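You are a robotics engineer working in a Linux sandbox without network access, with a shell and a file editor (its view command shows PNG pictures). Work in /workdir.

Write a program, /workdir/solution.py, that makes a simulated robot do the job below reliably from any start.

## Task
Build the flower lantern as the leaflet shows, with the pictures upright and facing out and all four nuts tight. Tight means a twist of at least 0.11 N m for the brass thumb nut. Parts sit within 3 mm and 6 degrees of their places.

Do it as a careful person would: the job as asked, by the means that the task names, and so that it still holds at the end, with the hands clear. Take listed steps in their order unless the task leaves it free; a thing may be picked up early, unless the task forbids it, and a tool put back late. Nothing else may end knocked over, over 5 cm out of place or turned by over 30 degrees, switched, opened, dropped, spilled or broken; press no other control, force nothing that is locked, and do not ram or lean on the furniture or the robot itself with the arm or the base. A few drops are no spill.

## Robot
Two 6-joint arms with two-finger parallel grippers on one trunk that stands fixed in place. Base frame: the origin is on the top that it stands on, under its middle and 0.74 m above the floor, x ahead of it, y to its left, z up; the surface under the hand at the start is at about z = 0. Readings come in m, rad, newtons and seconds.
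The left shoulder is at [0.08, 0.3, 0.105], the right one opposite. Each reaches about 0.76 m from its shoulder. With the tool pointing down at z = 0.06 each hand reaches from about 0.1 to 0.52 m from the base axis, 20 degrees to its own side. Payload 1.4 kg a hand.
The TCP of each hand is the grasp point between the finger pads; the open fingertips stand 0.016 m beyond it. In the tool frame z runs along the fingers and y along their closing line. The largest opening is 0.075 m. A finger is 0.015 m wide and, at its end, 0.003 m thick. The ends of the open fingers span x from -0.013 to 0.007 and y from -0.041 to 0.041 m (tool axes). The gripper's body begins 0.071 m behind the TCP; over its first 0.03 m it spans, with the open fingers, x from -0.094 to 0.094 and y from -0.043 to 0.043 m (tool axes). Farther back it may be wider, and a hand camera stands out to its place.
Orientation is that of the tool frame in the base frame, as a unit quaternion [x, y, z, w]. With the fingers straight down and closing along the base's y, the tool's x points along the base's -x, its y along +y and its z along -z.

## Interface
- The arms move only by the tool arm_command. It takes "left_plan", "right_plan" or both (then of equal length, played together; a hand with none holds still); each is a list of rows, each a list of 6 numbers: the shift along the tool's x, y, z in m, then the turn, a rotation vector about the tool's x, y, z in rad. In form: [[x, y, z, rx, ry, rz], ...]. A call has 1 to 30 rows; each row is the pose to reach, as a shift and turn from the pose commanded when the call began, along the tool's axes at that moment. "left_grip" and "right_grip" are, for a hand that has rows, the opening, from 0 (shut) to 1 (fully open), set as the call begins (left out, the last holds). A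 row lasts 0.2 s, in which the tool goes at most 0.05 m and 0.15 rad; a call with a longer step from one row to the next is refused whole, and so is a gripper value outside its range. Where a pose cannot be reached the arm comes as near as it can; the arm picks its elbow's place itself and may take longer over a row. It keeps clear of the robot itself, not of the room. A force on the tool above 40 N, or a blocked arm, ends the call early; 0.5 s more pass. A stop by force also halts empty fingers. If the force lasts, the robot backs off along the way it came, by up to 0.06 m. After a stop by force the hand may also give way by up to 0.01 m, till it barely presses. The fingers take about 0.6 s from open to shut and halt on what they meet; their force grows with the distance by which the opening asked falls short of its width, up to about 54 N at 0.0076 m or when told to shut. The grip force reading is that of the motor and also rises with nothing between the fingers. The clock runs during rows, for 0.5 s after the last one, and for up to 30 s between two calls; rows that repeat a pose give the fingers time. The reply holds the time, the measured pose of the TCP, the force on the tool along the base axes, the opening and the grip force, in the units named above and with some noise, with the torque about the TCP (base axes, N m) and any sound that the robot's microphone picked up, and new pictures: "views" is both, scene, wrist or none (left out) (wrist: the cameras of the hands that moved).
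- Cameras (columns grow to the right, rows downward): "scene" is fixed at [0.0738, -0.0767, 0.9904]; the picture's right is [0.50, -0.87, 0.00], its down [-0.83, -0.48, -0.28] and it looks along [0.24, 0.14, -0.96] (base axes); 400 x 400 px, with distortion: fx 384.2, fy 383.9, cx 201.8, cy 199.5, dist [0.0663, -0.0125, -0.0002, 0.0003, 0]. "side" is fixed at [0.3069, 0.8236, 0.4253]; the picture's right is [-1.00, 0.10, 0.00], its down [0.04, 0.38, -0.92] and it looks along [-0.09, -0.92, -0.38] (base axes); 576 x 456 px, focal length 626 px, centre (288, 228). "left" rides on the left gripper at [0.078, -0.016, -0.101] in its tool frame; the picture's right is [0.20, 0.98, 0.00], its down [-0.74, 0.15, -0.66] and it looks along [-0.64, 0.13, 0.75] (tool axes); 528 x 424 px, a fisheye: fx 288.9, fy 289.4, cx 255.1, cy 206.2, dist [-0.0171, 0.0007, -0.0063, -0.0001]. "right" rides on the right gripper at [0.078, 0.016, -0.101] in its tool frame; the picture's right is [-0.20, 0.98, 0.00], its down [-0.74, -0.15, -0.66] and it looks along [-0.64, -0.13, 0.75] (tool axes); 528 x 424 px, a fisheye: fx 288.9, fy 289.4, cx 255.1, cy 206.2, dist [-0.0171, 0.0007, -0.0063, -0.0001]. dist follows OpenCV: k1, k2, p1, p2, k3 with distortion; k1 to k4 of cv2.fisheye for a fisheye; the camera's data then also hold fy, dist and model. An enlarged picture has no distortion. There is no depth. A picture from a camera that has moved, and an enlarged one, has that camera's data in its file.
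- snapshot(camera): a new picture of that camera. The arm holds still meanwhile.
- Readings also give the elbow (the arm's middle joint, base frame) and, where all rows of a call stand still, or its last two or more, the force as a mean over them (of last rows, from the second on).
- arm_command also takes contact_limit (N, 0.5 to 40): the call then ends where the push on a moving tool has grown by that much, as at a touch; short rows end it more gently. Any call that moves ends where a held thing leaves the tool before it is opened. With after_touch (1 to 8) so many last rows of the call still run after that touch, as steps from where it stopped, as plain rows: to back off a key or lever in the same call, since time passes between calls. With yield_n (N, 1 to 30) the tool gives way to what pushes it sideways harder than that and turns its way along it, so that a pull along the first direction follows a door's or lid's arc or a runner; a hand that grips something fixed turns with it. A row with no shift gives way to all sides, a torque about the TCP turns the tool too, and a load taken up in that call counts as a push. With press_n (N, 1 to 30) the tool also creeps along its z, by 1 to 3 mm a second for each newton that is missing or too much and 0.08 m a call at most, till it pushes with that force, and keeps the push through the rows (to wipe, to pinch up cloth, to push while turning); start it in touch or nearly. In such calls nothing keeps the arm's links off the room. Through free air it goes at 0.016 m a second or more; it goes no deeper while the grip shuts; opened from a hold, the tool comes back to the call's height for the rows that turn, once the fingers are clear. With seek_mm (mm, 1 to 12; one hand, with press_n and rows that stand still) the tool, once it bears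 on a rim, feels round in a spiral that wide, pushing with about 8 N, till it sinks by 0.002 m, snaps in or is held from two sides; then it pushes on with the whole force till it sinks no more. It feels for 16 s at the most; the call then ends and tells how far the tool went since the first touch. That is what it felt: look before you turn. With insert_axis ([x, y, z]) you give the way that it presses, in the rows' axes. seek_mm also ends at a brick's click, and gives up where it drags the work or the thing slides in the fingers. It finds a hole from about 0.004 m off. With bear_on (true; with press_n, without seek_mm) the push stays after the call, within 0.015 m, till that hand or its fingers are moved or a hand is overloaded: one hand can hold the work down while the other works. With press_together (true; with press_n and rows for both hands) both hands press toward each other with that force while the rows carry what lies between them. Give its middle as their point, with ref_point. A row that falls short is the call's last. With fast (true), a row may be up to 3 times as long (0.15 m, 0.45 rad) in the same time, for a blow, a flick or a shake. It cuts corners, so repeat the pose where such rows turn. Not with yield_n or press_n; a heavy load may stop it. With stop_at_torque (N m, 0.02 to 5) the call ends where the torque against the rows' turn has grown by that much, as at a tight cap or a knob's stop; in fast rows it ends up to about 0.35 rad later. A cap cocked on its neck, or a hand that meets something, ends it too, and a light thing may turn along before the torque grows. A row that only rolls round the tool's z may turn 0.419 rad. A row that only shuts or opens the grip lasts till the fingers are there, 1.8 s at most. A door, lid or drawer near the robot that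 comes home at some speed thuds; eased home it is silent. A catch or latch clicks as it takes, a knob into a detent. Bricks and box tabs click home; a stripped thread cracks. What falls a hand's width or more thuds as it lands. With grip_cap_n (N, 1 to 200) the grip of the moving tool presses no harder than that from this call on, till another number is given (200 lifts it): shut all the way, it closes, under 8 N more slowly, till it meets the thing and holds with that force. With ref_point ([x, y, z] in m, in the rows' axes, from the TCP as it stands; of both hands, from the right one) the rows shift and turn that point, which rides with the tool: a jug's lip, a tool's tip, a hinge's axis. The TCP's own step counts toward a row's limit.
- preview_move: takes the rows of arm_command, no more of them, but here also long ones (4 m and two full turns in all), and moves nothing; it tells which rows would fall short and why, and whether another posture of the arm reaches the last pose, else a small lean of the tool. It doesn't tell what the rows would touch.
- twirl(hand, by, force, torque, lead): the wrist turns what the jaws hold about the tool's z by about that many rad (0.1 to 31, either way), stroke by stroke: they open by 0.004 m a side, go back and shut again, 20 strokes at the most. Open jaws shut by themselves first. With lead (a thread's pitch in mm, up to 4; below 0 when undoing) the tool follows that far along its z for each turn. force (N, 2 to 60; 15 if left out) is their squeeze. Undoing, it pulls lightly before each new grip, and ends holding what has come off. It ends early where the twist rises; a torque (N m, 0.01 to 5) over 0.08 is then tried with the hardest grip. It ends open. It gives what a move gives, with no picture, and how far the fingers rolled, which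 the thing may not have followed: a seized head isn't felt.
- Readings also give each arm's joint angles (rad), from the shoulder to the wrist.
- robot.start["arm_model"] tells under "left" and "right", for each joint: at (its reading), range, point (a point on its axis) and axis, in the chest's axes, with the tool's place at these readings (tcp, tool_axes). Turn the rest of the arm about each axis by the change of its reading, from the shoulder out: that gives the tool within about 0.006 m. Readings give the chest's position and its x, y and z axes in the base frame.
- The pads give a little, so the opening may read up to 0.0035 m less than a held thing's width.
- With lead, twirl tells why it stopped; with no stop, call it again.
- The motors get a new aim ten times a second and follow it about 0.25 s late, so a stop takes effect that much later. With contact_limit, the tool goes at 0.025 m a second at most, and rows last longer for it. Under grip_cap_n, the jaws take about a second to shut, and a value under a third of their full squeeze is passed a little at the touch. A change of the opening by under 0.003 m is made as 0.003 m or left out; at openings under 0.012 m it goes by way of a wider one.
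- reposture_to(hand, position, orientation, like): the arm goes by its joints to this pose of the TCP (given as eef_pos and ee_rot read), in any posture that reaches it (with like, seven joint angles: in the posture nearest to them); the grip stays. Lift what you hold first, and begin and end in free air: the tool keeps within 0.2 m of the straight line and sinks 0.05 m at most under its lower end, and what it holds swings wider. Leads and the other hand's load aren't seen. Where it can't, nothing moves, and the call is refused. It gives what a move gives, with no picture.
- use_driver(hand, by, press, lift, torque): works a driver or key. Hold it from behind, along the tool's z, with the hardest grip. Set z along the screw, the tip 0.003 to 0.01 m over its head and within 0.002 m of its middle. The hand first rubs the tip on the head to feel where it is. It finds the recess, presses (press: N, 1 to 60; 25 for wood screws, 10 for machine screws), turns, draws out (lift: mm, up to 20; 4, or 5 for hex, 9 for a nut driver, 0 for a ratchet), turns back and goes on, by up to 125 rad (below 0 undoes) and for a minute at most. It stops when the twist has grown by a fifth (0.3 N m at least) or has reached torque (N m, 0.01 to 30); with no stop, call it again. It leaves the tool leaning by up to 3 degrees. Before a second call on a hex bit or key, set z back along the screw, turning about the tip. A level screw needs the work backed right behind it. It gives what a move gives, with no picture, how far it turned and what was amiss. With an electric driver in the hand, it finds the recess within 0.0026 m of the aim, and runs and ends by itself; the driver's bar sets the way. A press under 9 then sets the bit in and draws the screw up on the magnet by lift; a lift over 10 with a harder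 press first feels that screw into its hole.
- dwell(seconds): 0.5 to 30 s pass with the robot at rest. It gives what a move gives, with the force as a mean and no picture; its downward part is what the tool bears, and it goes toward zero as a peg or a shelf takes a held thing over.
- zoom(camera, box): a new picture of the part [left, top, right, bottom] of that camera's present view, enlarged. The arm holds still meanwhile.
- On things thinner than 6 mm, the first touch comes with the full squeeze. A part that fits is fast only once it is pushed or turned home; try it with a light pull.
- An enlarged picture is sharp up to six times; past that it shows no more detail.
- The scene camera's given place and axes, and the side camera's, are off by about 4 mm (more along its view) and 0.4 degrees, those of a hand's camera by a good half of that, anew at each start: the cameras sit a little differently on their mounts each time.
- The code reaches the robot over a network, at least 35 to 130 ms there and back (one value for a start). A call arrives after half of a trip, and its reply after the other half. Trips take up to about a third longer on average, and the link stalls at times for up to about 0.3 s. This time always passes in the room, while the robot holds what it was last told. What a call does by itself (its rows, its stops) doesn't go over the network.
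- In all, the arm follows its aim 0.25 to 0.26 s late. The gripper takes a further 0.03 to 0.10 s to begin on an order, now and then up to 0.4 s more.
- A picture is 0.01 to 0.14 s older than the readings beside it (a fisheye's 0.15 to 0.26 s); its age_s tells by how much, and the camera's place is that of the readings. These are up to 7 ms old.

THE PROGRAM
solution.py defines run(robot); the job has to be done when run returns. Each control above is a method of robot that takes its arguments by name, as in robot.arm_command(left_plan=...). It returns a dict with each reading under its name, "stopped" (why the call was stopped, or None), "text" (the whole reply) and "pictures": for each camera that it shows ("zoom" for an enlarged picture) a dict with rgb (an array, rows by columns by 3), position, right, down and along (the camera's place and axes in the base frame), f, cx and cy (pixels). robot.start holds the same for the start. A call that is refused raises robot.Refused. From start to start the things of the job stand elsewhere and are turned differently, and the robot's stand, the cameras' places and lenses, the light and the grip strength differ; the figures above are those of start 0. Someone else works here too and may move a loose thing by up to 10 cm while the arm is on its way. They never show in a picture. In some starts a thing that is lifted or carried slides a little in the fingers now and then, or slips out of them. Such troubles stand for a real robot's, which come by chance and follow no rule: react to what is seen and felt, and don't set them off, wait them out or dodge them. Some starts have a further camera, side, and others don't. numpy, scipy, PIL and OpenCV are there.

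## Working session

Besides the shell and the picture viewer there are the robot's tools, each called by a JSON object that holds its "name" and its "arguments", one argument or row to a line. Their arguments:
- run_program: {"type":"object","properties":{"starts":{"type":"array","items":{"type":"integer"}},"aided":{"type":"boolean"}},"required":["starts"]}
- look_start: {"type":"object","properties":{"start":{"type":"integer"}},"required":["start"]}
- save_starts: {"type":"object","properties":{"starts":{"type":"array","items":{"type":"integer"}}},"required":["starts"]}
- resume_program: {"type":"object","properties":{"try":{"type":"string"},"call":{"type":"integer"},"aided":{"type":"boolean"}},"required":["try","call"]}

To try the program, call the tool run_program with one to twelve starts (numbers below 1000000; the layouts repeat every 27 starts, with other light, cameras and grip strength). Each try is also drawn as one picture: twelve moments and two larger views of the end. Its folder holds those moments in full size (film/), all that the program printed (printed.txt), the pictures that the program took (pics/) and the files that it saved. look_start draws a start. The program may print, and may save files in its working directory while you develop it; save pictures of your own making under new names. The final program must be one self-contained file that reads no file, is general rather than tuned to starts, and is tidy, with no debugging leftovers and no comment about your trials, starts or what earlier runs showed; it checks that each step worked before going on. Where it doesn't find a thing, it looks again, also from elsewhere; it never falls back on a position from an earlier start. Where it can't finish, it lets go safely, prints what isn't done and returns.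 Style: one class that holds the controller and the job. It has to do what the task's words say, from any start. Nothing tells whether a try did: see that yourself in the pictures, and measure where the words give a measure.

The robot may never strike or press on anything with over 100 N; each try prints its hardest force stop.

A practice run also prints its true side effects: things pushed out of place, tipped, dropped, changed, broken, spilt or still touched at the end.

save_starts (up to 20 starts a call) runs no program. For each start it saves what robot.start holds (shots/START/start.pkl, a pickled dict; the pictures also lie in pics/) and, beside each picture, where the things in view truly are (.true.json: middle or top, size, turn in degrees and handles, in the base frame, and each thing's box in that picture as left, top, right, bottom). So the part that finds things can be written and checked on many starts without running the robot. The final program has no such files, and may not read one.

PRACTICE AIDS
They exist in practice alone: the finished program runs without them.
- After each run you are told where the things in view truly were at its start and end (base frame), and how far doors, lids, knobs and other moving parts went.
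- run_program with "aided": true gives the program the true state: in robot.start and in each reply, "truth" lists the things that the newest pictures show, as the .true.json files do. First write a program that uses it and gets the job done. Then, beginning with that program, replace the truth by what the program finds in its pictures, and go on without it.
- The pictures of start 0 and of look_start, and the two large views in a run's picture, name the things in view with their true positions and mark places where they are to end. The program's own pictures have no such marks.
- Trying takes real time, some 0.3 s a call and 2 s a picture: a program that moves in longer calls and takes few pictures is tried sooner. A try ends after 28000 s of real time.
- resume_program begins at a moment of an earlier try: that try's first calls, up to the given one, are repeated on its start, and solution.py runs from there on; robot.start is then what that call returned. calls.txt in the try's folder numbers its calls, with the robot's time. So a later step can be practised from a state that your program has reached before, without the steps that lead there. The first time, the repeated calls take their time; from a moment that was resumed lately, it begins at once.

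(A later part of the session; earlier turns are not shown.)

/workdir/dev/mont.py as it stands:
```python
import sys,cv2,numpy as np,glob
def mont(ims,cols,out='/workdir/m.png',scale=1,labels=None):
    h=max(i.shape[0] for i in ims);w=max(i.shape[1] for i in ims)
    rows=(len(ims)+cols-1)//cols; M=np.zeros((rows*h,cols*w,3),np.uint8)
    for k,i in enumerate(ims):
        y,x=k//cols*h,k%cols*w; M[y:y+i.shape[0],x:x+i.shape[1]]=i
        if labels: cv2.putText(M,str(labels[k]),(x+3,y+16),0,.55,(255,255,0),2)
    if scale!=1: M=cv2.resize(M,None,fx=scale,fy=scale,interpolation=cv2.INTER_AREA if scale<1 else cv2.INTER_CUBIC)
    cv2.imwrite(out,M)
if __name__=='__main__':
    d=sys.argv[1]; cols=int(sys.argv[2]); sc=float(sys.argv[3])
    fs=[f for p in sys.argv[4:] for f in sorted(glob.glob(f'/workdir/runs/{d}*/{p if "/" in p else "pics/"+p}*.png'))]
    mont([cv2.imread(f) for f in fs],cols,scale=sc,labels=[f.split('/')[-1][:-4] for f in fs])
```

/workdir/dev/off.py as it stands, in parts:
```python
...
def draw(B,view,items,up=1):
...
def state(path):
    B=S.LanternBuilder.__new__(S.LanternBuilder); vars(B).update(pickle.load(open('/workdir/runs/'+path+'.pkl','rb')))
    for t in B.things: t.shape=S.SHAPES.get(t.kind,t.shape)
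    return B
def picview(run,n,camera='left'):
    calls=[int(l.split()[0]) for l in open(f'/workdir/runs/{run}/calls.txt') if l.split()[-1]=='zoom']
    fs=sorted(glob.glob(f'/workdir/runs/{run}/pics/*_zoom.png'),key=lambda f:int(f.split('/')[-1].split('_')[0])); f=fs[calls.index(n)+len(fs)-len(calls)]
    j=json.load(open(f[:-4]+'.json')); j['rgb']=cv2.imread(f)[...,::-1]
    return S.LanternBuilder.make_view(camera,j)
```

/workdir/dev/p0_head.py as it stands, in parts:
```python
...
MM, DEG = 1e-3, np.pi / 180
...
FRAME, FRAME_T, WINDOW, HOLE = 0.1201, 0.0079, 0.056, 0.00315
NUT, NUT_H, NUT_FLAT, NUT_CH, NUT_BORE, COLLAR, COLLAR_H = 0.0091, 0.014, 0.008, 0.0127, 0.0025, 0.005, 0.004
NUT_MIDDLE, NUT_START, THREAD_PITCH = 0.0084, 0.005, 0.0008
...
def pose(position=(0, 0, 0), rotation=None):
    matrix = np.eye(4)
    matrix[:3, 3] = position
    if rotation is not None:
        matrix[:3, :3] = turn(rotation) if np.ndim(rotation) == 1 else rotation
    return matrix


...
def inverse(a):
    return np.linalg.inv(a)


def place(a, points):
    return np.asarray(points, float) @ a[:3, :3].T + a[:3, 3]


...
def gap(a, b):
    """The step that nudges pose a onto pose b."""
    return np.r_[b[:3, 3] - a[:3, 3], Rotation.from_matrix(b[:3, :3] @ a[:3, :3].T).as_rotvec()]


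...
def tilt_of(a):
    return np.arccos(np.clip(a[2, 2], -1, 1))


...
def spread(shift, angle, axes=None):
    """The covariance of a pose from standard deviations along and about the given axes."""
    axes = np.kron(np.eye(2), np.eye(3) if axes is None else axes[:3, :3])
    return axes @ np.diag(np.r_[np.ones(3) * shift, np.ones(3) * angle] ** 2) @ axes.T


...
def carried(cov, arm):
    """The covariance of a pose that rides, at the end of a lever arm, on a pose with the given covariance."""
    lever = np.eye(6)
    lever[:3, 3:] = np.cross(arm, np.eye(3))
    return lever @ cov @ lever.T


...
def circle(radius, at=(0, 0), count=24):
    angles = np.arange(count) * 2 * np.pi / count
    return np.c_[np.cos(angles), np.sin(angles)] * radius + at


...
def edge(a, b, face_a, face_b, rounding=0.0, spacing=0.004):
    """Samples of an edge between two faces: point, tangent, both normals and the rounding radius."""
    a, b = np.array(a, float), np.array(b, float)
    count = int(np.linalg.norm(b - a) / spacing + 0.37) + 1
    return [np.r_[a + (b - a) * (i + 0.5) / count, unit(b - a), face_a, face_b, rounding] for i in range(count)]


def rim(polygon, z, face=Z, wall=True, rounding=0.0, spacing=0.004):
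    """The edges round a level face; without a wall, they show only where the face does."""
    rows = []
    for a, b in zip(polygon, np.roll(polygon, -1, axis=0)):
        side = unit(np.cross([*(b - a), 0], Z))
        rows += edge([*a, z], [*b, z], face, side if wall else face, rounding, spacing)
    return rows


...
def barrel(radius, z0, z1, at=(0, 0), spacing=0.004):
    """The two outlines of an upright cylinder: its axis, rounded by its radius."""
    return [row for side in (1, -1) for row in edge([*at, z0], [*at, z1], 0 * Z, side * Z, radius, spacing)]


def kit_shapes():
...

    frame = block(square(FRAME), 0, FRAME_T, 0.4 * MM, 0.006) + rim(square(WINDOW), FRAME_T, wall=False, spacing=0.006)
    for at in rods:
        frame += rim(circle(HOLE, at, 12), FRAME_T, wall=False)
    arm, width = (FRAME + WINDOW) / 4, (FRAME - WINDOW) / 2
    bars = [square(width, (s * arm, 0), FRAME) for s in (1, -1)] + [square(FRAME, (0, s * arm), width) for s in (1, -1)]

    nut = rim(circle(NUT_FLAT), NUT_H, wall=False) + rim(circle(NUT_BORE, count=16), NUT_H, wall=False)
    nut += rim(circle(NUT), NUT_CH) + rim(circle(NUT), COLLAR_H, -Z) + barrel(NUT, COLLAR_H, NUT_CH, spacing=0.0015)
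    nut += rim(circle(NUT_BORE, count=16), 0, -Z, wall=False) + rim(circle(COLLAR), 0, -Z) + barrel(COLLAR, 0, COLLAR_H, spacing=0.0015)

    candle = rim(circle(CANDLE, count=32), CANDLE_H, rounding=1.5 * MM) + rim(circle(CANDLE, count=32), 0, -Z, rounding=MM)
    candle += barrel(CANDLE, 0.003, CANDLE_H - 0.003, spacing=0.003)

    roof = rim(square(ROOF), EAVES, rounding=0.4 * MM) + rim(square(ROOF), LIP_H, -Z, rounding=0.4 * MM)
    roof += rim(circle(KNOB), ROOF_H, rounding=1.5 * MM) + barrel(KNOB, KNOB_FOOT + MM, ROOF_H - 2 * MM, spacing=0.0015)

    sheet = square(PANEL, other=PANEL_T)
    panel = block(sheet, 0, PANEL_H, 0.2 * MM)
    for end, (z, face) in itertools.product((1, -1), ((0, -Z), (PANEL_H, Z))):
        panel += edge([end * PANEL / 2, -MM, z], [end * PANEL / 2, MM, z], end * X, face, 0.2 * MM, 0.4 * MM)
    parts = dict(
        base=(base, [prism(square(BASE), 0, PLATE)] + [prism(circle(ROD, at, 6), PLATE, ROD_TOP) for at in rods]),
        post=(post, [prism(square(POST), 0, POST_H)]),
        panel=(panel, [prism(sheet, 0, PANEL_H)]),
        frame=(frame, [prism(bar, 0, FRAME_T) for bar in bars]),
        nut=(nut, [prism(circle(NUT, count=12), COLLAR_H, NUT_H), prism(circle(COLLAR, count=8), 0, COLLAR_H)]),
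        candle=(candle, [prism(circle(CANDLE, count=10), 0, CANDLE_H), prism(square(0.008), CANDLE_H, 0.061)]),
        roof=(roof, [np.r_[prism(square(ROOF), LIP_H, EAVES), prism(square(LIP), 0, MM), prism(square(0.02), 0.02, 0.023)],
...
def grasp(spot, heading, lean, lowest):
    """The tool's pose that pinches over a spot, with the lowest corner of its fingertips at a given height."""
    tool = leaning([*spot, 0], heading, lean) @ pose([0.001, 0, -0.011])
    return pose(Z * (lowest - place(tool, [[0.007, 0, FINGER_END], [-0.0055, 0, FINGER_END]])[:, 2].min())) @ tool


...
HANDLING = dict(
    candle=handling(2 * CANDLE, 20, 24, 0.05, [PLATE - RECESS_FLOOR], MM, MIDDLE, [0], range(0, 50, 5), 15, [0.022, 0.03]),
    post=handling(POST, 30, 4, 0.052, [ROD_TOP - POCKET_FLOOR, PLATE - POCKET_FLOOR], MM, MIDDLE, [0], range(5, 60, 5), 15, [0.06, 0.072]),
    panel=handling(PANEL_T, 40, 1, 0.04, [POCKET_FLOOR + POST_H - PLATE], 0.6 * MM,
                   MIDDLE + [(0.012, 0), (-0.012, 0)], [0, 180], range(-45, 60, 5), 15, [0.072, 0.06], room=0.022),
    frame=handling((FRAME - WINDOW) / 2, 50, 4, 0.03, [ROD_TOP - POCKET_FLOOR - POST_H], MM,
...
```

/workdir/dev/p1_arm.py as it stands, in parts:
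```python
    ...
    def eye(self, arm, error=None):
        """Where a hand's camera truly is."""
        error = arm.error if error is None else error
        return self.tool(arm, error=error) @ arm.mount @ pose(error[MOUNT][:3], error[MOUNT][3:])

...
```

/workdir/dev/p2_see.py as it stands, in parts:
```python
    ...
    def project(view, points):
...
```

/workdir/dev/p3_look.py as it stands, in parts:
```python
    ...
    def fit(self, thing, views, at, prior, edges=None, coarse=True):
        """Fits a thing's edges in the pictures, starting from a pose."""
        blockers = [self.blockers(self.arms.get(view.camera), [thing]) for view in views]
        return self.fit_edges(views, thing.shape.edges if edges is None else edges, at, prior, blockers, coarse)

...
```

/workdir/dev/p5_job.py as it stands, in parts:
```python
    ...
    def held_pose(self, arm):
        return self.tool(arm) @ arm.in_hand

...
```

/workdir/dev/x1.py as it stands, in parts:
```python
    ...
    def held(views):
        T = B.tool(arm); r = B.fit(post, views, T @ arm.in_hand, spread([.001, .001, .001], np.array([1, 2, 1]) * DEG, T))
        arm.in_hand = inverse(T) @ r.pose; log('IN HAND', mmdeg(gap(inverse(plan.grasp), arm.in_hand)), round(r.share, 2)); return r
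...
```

View /workdir/m.png

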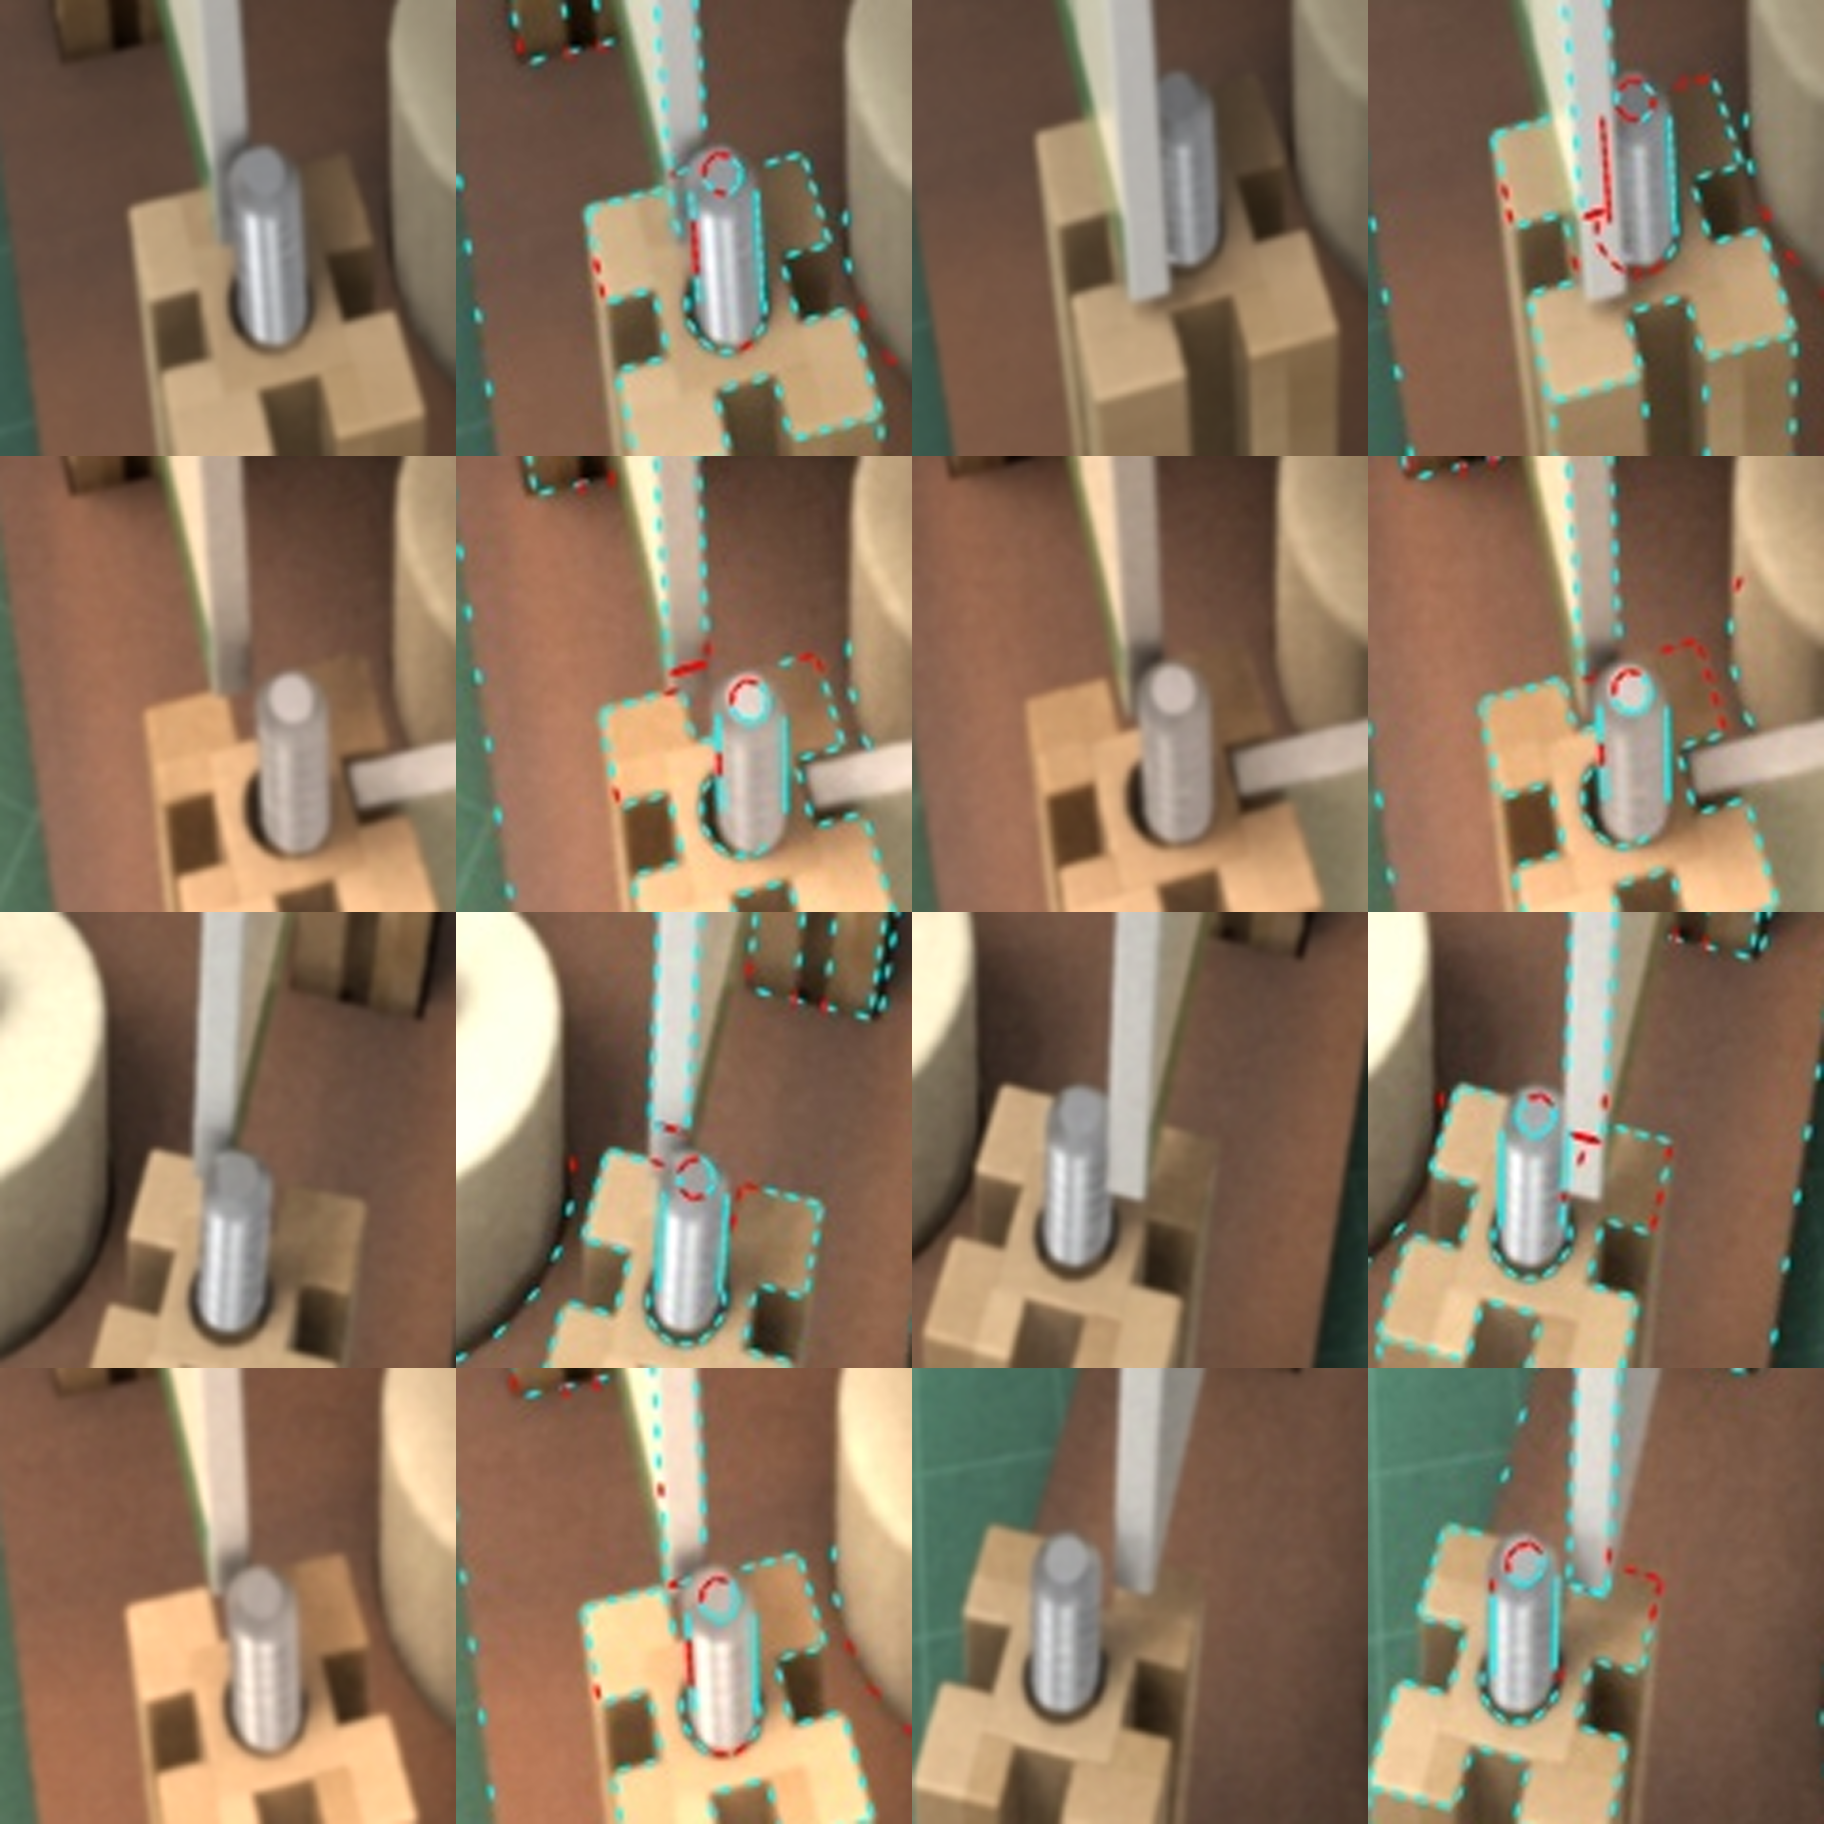

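```bash
cd /workdir/dev; python3 - <<'E'
s=open('p0_head.py').read()
s=s.replace("NUT, NUT_H, NUT_FLAT, NUT_CH, NUT_BORE, COLLAR, COLLAR_H = 0.0091, 0.014, 0.008, 0.0127, 0.0025, 0.005, 0.004",
 "NUT, NUT_H, NUT_FLAT, NUT_CH, NUT_BORE, COLLAR, COLLAR_H = 0.0091, 0.014, 0.00795, 0.013, 0.00275, 0.005, 0.004")
s=s.replace('''    """The edges round a level face; without a wall, they show only where the face does."""''','''    """The edges between a level face and a wall; where one of them is left out, they show with the other."""''')
s=s.replace("edge([*a, z], [*b, z], face, side if wall else face, rounding, spacing)","edge([*a, z], [*b, z], side if face is None else face, side if wall else face, rounding, spacing)")
s=s.replace("nut += rim(circle(NUT), NUT_CH) + rim(circle(NUT), COLLAR_H, -Z) + barrel(NUT, COLLAR_H, NUT_CH, spacing=0.0015)",
 "nut += rim(circle(NUT - 0.1 * MM), NUT_CH, None) + rim(circle(NUT), COLLAR_H, -Z)\n    nut += barrel(NUT + 0.1 * MM, COLLAR_H, NUT_CH, spacing=0.0015)")
s=s.replace("end * X, face, 0.2 * MM, 0.4 * MM)","end * X, face, 0.2 * MM, 0.14 * MM)")
open('p0_head.py','w').write(s)
s=open('p3_look.py').read()
s=s.replace('''        blockers = [self.blockers(self.arms.get(view.camera), [thing]) for view in views]
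''','''        own = [(at, planes, -0.8 * MM) for planes in thing.shape.solids]
        blockers = [self.blockers(self.arms.get(view.camera), [thing]) + own for view in views]
''')
open('p3_look.py','w').write(s)
E
cat > t14.py <<'E'
from off import *
ims=[]
def wide(B,arm,views,sx,sz,sp):
    tool=B.tool(arm); at=B.held_pose(arm)
    doubt=carried(spread(np.array([sx,.6,sz])*MM,np.array([.4,sp,.4])*DEG,tool),at[:3,3]-place(tool,Z*.005))
    return B.fit(arm.held,views,at,doubt)
for run,st,ns in (('023_start8',457,(163,188,213)),('023_start10',392,(256,262,310,159,194)),('023_start18',356,(218,230,244,193)),('023_start3',733,(643,652,367,479,552))):
    B=state(f'{run}/state{st}'); arm=B.working; B.things=[arm.held]; how=HANDLING[arm.held.kind]
    for n in ns:
        vs=[picview(run,k,arm.name) for k in (n-1,n)]
        for v in vs: v.pose=B.eye(arm)
        G=min(how.grasps,key=lambda g:np.linalg.norm(gap(inverse(g),arm.in_hand)*[1,1,1,.3,.3,.3]))
        lean={163:25,188:25,213:25,159:20,194:25,367:10,479:10,552:15,643:15,652:15}.get(n,20)
        if arm.held.kind=='panel': G=grasp((0,0),(0 if abs(arm.in_hand[0,0]-1)<.5 else 180)*DEG,lean*DEG,.072)
        else: G=grasp((0,0),0,lean*DEG,.003)
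        keep=arm.in_hand; arm.in_hand=inverse(G); out=f'{run[4:]} {n} '
        for p in ((.6,.6,.7),(4,4,5),(4,4,5),(4,4,5)):
            f=wide(B,arm,vs,*p); g=gap(arm.in_hand,inverse(B.tool(arm))@f.pose); out+=f'| {f.share:.2f} {g[:3]*1e3} {g[4]/DEG:.1f} '
        print(out); arm.in_hand=keep
        ims.append(draw(B,vs[1],[(arm.held.shape.edges,f.pose,B.blockers(arm,[arm.held]))]))
mont(ims,6,scale=.6)
E
python3 t14.py
```

```text
start8 163 | 0.64 [-2.46 -0.69  0.83] -1.2 | 0.92 [-4.74 -1.54  8.02] -3.1 | 0.84 [-3.36 -1.23  5.63] -3.0 | 0.90 [-3.31 -1.23  7.18] -2.6 
start8 188 | 0.51 [ 3.41  0.57 -0.74] 1.5 | 0.79 [2.7  0.12 3.9 ] -0.1 | 0.78 [2.69 0.12 3.88] -0.2 | 0.78 [2.69 0.12 3.89] -0.2 
start8 213 | 0.49 [ 3.64  0.65 -0.82] 1.6 | 0.74 [2.94 0.17 3.59] -0.0 | 0.74 [2.94 0.17 3.62] -0.0 | 0.73 [2.94 0.17 3.6 ] -0.0 
start10 256 | 0.75 [-0.95 -0.21  0.78] -0.7 | 0.91 [-3.18 -0.92  3.67] -1.1 | 0.91 [-4.11 -1.08  3.53] -1.6 | 0.91 [-3.18 -0.91  3.68] -1.1 
start10 262 | 0.94 [-2.59 -0.53  1.1 ] -1.5 | 0.90 [-4.61 -1.12  3.7 ] -1.8 | 0.93 [-4.64 -1.16  4.15] -1.7 | 0.92 [-4.61 -1.14  3.97] -1.7 
start10 310 | 0.80 [0.45 0.02 0.42] 0.0 | 0.90 [-4.01 -1.09  4.12] -1.3 | 0.88 [-3.63 -0.98  3.91] -1.2 | 0.90 [-3.91 -1.06  4.09] -1.3 
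start10 159 | 0.87 [-2.31 -0.47  0.72] -1.2 | 0.87 [-2.37 -0.74  3.37] -0.4 | 0.87 [-2.35 -0.74  3.37] -0.4 | 0.88 [-2.35 -0.74  3.44] -0.4 
start10 194 | 0.75 [-0.42 -0.24  0.57] -0.6 | 0.75 [-0.43 -0.23  0.46] -0.6 | 0.74 [-0.42 -0.23  0.5 ] -0.6 | 0.75 [-0.42 -0.23  0.46] -0.6 
start18 218 | 0.54 [0.19 0.13 0.08] 0.2 | 0.93 [-4.97  0.94 -2.79] -0.4 | 0.90 [-3.67  0.73 -2.85] 0.3 | 0.93 [-4.97  0.94 -2.79] -0.4 
start18 230 | 0.65 [-2.05  0.53  0.39] -0.8 | 0.95 [-1.01  0.19 -3.69] 1.4 | 0.95 [-1.01  0.19 -3.69] 1.4 | 0.95 [-1.01  0.19 -3.69] 1.4 
start18 244 | 0.64 [-2.02  0.64  0.43] -0.8 | 0.96 [-0.95  0.29 -3.4 ] 1.6 | 0.96 [-0.95  0.29 -3.4 ] 1.6 | 0.96 [-0.95  0.29 -3.4 ] 1.6 
start18 193 | 0.90 [ 0.57 -0.04  0.53] -0.0 | 0.90 [0.6  0.2  2.31] 0.5 | 0.90 [0.6  0.2  2.32] 0.5 | 0.92 [-3.29  0.89  2.92] -1.4 
start3 643 | 0.75 [0.81 0.09 0.13] -0.8 | 0.80 [ 3.15 -0.49 -2.85] 0.4 | 0.78 [ 3.12 -0.51 -2.81] 0.3 | 0.81 [ 3.15 -0.49 -2.85] 0.4 
start3 652 | 0.77 [0.81 0.11 0.1 ] -0.8 | 0.77 [ 3.21 -0.48 -2.96] 0.4 | 0.80 [ 3.23 -0.49 -2.98] 0.4 | 0.79 [ 3.23 -0.48 -2.99] 0.4 
start3 367 | 0.81 [-0.22  0.02 -0.23] -0.6 | 0.77 [-0.29  0.   -0.24] -0.9 | 0.78 [-0.27  0.01 -0.25] -0.9 | 0.77 [-0.29  0.01 -0.24] -0.9 
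start3 479 | 0.75 [0.96 0.13 0.17] -1.0 | 0.77 [ 1.3  -0.04 -0.58] -1.7 | 0.77 [ 1.3  -0.04 -0.57] -1.7 | 0.78 [ 1.31 -0.03 -0.58] -1.6 
start3 552 | 0.76 [-0.62  0.17 -0.79] -0.7 | 0.83 [ 2.15 -0.47 -4.21] 0.8 | 0.85 [ 2.15 -0.47 -4.21] 0.8 | 0.83 [ 2.15 -0.47 -4.21] 0.8 
```

```bash
cd /workdir/dev; cat > t15.py <<'E'
from off import *
ims=[]
def wide(B,arm,views,sx,sz,sp):
    tool=B.tool(arm); at=B.held_pose(arm)
    doubt=carried(spread(np.array([sx,.6,sz])*MM,np.array([.4,sp,.4])*DEG,tool),at[:3,3]-place(tool,Z*.005))
    return B.fit(arm.held,views,at,doubt)
run='023_start3'; B=state(f'{run}/state733'); arm=B.working; B.things=[arm.held]
for n,lean in ((552,15),(643,15),(367,10)):
    vs=[picview(run,n,arm.name)]; vs[0].pose=B.eye(arm); arm.in_hand=inverse(grasp((0,0),0,lean*DEG,.003)); v=vs[0]
    for p in ((.6,.6,.7),(4,4,5)):
        f=wide(B,arm,vs,*p); g=gap(arm.in_hand,inverse(B.tool(arm))@f.pose); print(n,f'| {f.share:.2f} {g[:3]*1e3} {g[3:]/DEG} ',np.linalg.norm(f.pose[:3,3]-v.pose[:3,3]))
        im=draw(B,v,[(arm.held.shape.edges,f.pose,B.blockers(arm,[arm.held])+[(f.pose,pl,-.0008) for pl in arm.held.shape.solids])],2); c=(v.size-B.project(v,place(f.pose,Z*.008)))*2; x,y=(c-290).clip(0).astype(int); ims.append(im[y:y+580,x:x+580])
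mont([ims[i] for i in (0,2,4,1,3,5)],3)
E
python3 t15.py
```

```text
552 | 0.79 [-0.65  0.19 -0.74] [-0.08 -0.67  0.02]  0.14432905124648224
552 | 0.84 [ 2.15 -0.49 -4.24] [-0.02  0.65  0.02]  0.1398247853035432
643 | 0.71 [0.76 0.11 0.26] [-0.01 -0.75 -0.  ]  0.14442049747697247
643 | 0.83 [ 3.1  -0.52 -2.77] [ 0.1   0.25 -0.02]  0.14057363767601821
367 | 0.79 [-0.23  0.01 -0.21] [ 0.   -0.62 -0.  ]  0.14471088605970656
367 | 0.83 [-0.31 -0.02 -0.22] [ 0.   -0.98 -0.  ]  0.14474090859635322
```

View /workdir/m.png

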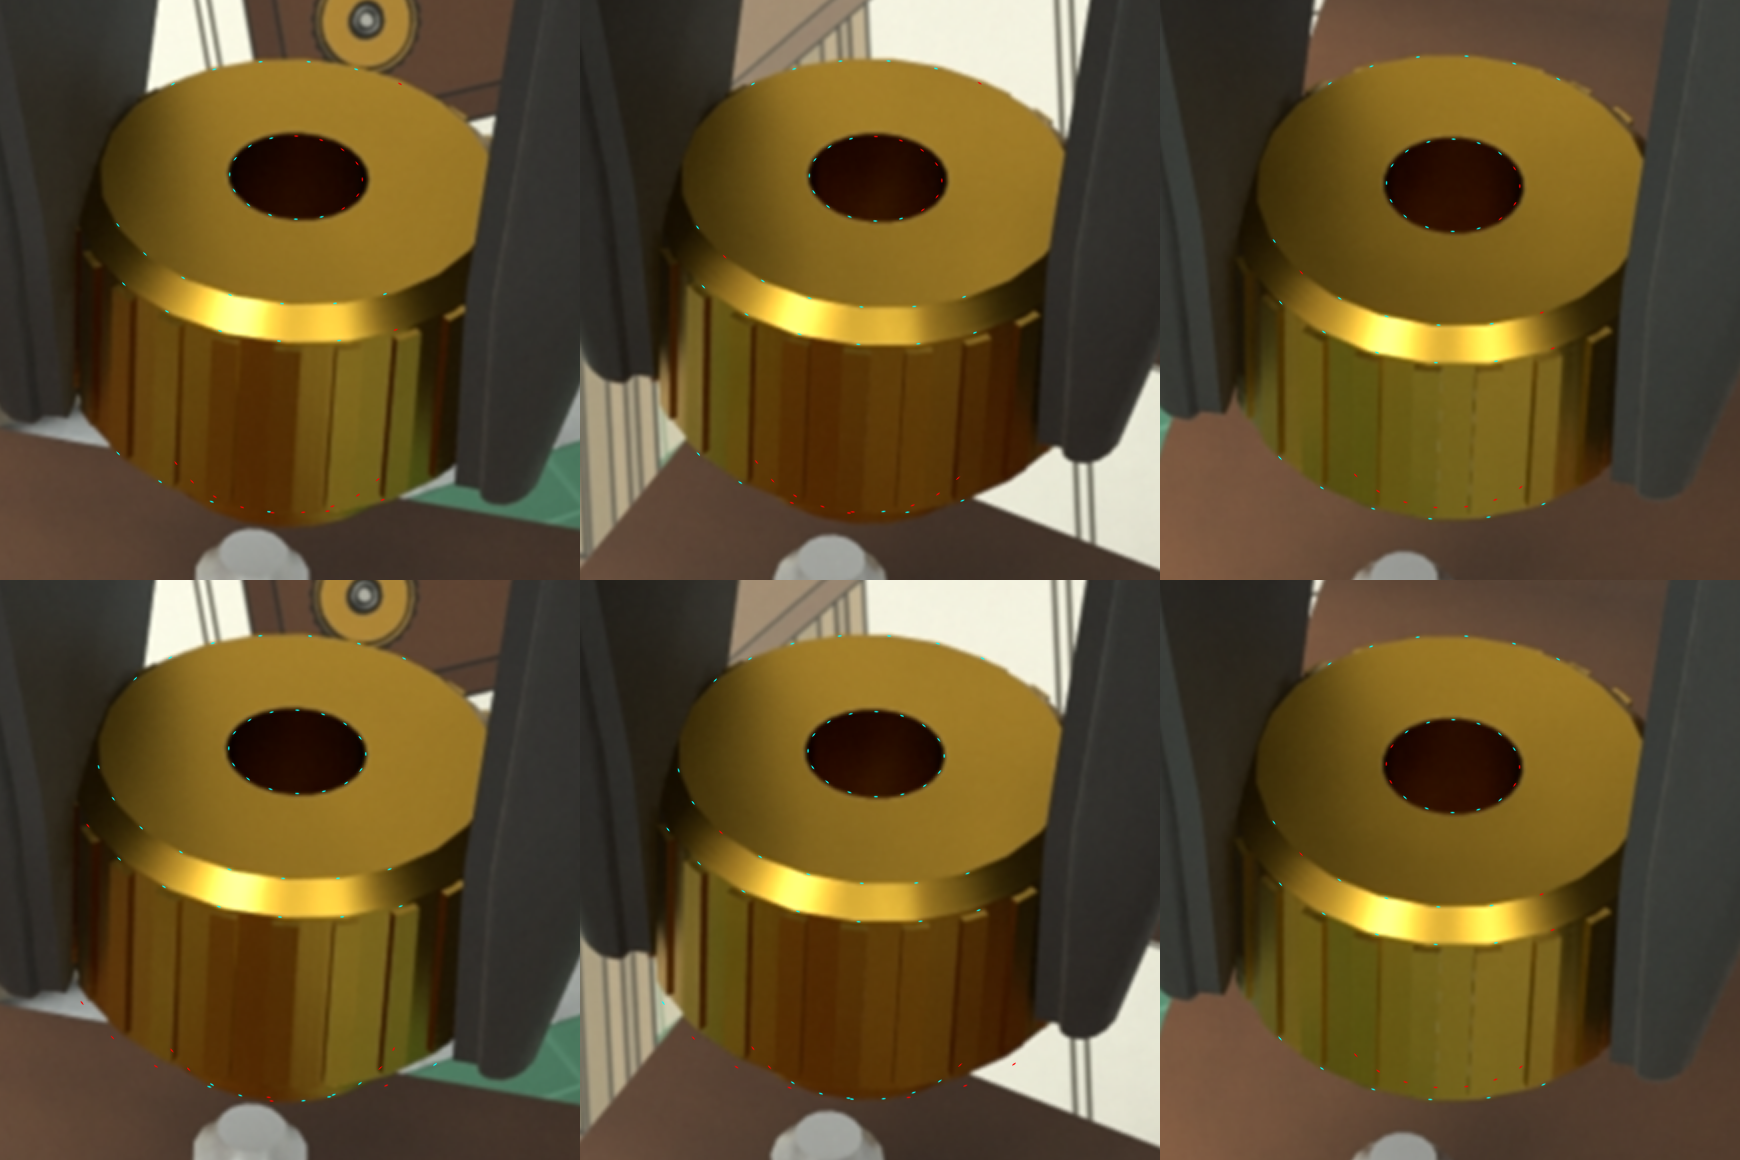

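```bash
cd /workdir/dev; python3 - <<'E'
from off import *
for r,n,c,lean in (('023_start8',457,(346,-212,180),25),('023_start10',392,(300,-193,182),20),('023_start18',356,(302,70,184),20)):
    B=state(f'{r}/state{n}'); a=B.working; T=B.tool(a); at=B.held_pose(a); c=np.array(c)*MM
    G=grasp((0,0),(0 if abs(a.in_hand[0,0]-1)<.5 else 180)*DEG,lean*DEG,.072); nom=T@inverse(G)
    print(r,'believed tilt',tilt_of(at)/DEG,'nominal tilt',tilt_of(nom)/DEG,'true-believed (tool)',(c-place(at,Z*.0475))@T[:3,:3]*1e3,'true-nominal (tool)',(c-place(nom,Z*.0475))@T[:3,:3]*1e3,'world',(c-place(nom,Z*.0475))*1e3, 'gravity in tool',-T[2,:3])
E
grep -A1 "fit panel loose" ../runs/023_start{8,10,18,3}/printed.txt | grep -v "^--" | cut -c1-170
```

```text
023_start8 believed tilt 1.0669227580732465 nominal tilt 4.505941731266997 true-believed (tool) [ 8.16  1.74 -5.34] true-nominal (tool) [3.58 0.45 3.89] world [-2.01  0.4  -4.9 ] gravity in tool [ 0.35 -0.01  0.94]
023_start10 believed tilt 0.8636932646337325 nominal tilt 1.4880796567025187 true-believed (tool) [ 3.08  0.83 -2.12] true-nominal (tool) [0.23 0.11 0.39] world [-0.14  0.03 -0.45] gravity in tool [0.32 0.01 0.95]
023_start18 believed tilt 0.1569495698122745 nominal tilt 0.23221744495591523 true-believed (tool) [ 3.31 -1.03 -3.51] true-nominal (tool) [-1.21 -0.2  -6.82] world [-1.16  0.26  6.83] gravity in tool [0.34 0.   0.94]
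../runs/023_start8/printed.txt:[155 178s 321r]    fit panel loose [ 0.17  0.81  0.07]mm [ 0.22  1.27  0.21]deg share 0.95 248 sd [ 0.31  0.47  0.25]
../runs/023_start8/printed.txt-[159 185s 328r] TOOK panel opening 0.0021 [-0.49  0.    0.32]mm [ 0.   -0.01 -0.  ]deg
../runs/023_start10/printed.txt:[152 177s 332r]    fit panel loose [-0.47  0.7   0.12]mm [ 0.15  1.14  0.08]deg share 0.94 248 sd [ 0.3   0.42  0.24]
../runs/023_start10/printed.txt-[155 182s 338r] TOOK panel opening 0.0022 [ 0.12  0.    0.21]mm [ 0.    0.05  0.  ]deg
../runs/023_start10/printed.txt:[187 225s 437r]    fit panel loose [-0.65  0.69  0.08]mm [ 0.13  1.99  0.07]deg share 0.95 248 sd [ 0.31  0.47  0.25]
../runs/023_start10/printed.txt-[190 231s 443r] TOOK panel opening 0.0022 [ 0.51  0.    0.65]mm [ 0.   -0.12 -0.  ]deg
../runs/023_start10/printed.txt:[212 257s 499r]    fit panel loose [-0.7   0.78  0.05]mm [ 0.15  2.57  0.11]deg share 0.9 248 sd [ 0.35  0.52  0.26]
../runs/023_start10/printed.txt-[216 264s 508r] TOOK panel opening 0.0022 [ 0.48  0.    0.19]mm [ 0.    0.11  0.  ]deg
../runs/023_start10/printed.txt:[247 304s 610r]    fit panel loose [-0.8   0.6   0.07]mm [ 0.11  2.89  0.08]deg share 0.87 248 sd [ 0.34  0.43  0.26]
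../runs/023_start10/printed.txt-[252 312s 619r] TOOK panel opening 0.0022 [-0.71  0.   -0.23]mm [ 0.    0.02  0.  ]deg
../runs/023_start18/printed.txt:[185 224s 384r]    fit panel loose [-0.65  0.82  0.01]mm [ 0.1   1.58  0.06]deg share 0.97 248 sd [ 0.19  0.42  0.25]
../runs/023_start18/printed.txt-[189 230s 391r] TOOK panel opening 0.0021 [ 0.63  0.    0.44]mm [-0.   -0.03 -0.  ]deg
../runs/023_start18/printed.txt:[210 257s 452r]    fit panel loose [-0.9  -0.39  0.14]mm [-0.13  2.16  0.01]deg share 0.93 248 sd [ 0.32  0.41  0.24]
../runs/023_start18/printed.txt-[214 264s 460r] TOOK panel opening 0.0021 [-0.46  0.    0.58]mm [ 0.   -0.05  0.  ]deg
../runs/023_start3/printed.txt:[218 243s 452r]    fit panel loose [-0.77  0.69  0.1 ]mm [ 0.19  1.77  0.04]deg share 0.96 248 sd [ 0.19  0.44  0.24]
../runs/023_start3/printed.txt-[221 249s 461r] TOOK panel opening 0.0022 [ 0.63  0.    0.07]mm [ 0.    0.12  0.  ]deg
../runs/023_start3/printed.txt:[246 278s 522r]    fit panel loose [-0.88 -0.49  0.14]mm [-0.14  2.37  0.  ]deg share 0.91 248 sd [ 0.34  0.47  0.25]
../runs/023_start3/printed.txt-[250 284s 531r] TOOK panel opening 0.0022 [-0.27  0.   -0.43]mm [ 0.   -0.19  0.  ]deg
../runs/023_start3/printed.txt:[276 315s 610r]    fit panel loose [-1.11 -0.37  0.09]mm [-0.1   3.02  0.03]deg share 0.91 248 sd [ 0.34  0.46  0.25]
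../runs/023_start3/printed.txt-[279 321s 617r] TOOK panel opening 0.0022 [ 0.33  0.    0.19]mm [ 0.   -0.04  0.  ]deg
../runs/023_start3/printed.txt:[311 361s 703r]    fit panel loose [-1.03  0.55  0.03]mm [ 0.11  3.    0.03]deg share 0.95 234 sd [ 0.21  0.4   0.25]
../runs/023_start3/printed.txt-[314 366s 710r] TOOK panel opening 0.0022 [ 0.03  0.    0.43]mm [-0.   -0.29  0.  ]deg
```

```bash
cd /workdir/runs; grep "fit frame\|TWIST" 023_start3/printed.txt | cut -c1-130 | sed -n '5,40p'
```

```text
[356 412s 798r]    fit frame placed [ 0.36 -0.26 -0.05]mm [ 0.08  0.02 -0.12]deg share 0.86 326 sd [ 0.05  0.05  0.08]
[367 429s 824r]    fit frame placed [ 0.02 -0.02 -0.07]mm [ 0.   -0.01  0.04]deg share 0.82 167 sd [ 0.09  0.07  0.1 ]
[380 439s 844r]    fit frame placed [-0.24  0.17 -0.06]mm [-0.   -0.01 -0.19]deg share 0.87 150 sd [ 0.09  0.08  0.1 ]
[383 441s 849r]    fit frame placed [ 0.04 -0.17 -0.11]mm [ 0.01 -0.   -0.06]deg share 0.85 158 sd [ 0.1   0.06  0.09]
[385 441s 851r]    fit frame placed [ 0.02 -0.16 -0.08]mm [ 0.01 -0.   -0.05]deg share 0.86 160 sd [ 0.09  0.06  0.09]
[398 477s 942r]    fit frame placed [ 0.3   0.76  0.02]mm [-0.01 -0.   -0.18]deg share 0.87 54 sd [ 0.06  0.08  0.14]
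[409 504s 1033r]    fit frame placed [ 0.36  0.36  0.08]mm [-0.02  0.01 -0.24]deg share 0.86 71 sd [ 0.05  0.06  0.1 ]
[420 535s 1116r]    fit frame placed [ 0.48  0.79  0.07]mm [-0.02  0.01 -0.22]deg share 0.84 69 sd [ 0.06  0.08  0.12]
[431 554s 1152r]    TWIST 0.121
[433 554s 1154r]    fit frame placed [ 0.04  0.15 -0.1 ]mm [-0.    0.   -0.27]deg share 0.92 51 sd [ 0.06  0.08  0.15]
[442 566s 1179r]    TWIST 0.134
[444 566s 1180r]    fit frame placed [ 0.32  0.33 -0.01]mm [-0.   -0.   -0.35]deg share 0.92 50 sd [ 0.06  0.08  0.15]
[453 577s 1204r]    TWIST 0.117
[455 577s 1206r]    fit frame placed [ 0.23  0.08 -0.09]mm [-0.   -0.   -0.29]deg share 0.9 51 sd [ 0.07  0.09  0.15]
[466 590s 1239r]    TWIST 0.196
[479 608s 1258r]    fit frame placed [-0.03 -0.29  0.12]mm [ 0.02 -0.03 -0.42]deg share 0.92 123 sd [ 0.12  0.08  0.13]
[486 613s 1272r]    fit frame placed [-0.44 -0.06  0.05]mm [ 0.01 -0.02 -0.27]deg share 0.95 113 sd [ 0.11  0.09  0.13]
[489 615s 1277r]    fit frame placed [-0.16  0.1   0.01]mm [-0.01 -0.01 -0.09]deg share 0.91 116 sd [ 0.12  0.08  0.12]
[491 615s 1279r]    fit frame placed [-0.17  0.02 -0.  ]mm [-0.01 -0.01 -0.13]deg share 0.91 116 sd [ 0.12  0.08  0.12]
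[504 649s 1342r]    fit frame placed [-1.   -0.36 -0.02]mm [-0.02  0.02 -0.63]deg share 0.89 114 sd [ 0.1   0.07  0.11]
[515 676s 1397r]    fit frame placed [-0.39  0.12 -0.08]mm [-0.02  0.04 -0.45]deg share 0.87 139 sd [ 0.07  0.07  0.09]
[526 705s 1459r]    fit frame placed [-1.47  1.64 -0.11]mm [-0.01  0.02 -1.75]deg share 0.87 149 sd [ 0.07  0.06  0.09]
[540 726s 1519r]    TWIST 0.248
[552 742s 1544r]    fit frame placed [-0.28 -0.08  0.05]mm [-0.01  0.01 -0.56]deg share 0.89 114 sd [ 0.08  0.06  0.1 ]
[564 751s 1563r]    fit frame placed [-0.93  0.19 -0.04]mm [ 0.    0.   -0.07]deg share 0.9 30 sd [ 0.22  0.15  0.18]
[567 753s 1567r]    fit frame placed [-0.17 -0.48  0.  ]mm [ 0.   -0.   -0.24]deg share 0.86 21 sd [ 0.26  0.19  0.17]
[569 753s 1569r]    fit frame placed [-0.04 -0.42  0.01]mm [-0.   -0.   -0.09]deg share 0.76 21 sd [ 0.23  0.16  0.17]
[582 785s 1626r]    fit frame placed [-0.06 -0.02 -0.13]mm [-0.02 -0.01 -0.4 ]deg share 0.86 149 sd [ 0.1   0.1   0.09]
[595 813s 1683r]    fit frame placed [-0.46 -0.53  0.05]mm [-0.04  0.   -0.11]deg share 0.83 163 sd [ 0.1   0.1   0.07]
[608 841s 1739r]    fit frame placed [-0.26 -0.25  0.05]mm [-0.04  0.01 -0.14]deg share 0.9 139 sd [ 0.13  0.12  0.09]
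[615 854s 1763r]    fit frame placed [-0.32  0.08  0.03]mm [-0.03 -0.   -0.17]deg share 0.88 133 sd [ 0.12  0.11  0.09]
[631 874s 1814r]    TWIST 0.246
[643 890s 1837r]    fit frame placed [-0.36  0.54 -0.02]mm [-0.02  0.   -0.32]deg share 0.89 93 sd [ 0.09  0.07  0.11]
[652 897s 1855r]    fit frame placed [-0.52 -0.22  0.08]mm [-0.02 -0.   -0.1 ]deg share 0.9 84 sd [ 0.12  0.08  0.14]
[658 902s 1867r]    fit frame placed [-0.11 -0.34  0.03]mm [-0.02 -0.   -0.16]deg share 0.86 86 sd [ 0.12  0.08  0.14]
[666 908s 1881r]    fit frame placed [ 0.16  0.09  0.05]mm [-0.02  0.   -0.04]deg share 0.84 87 sd [ 0.12  0.07  0.13]
```

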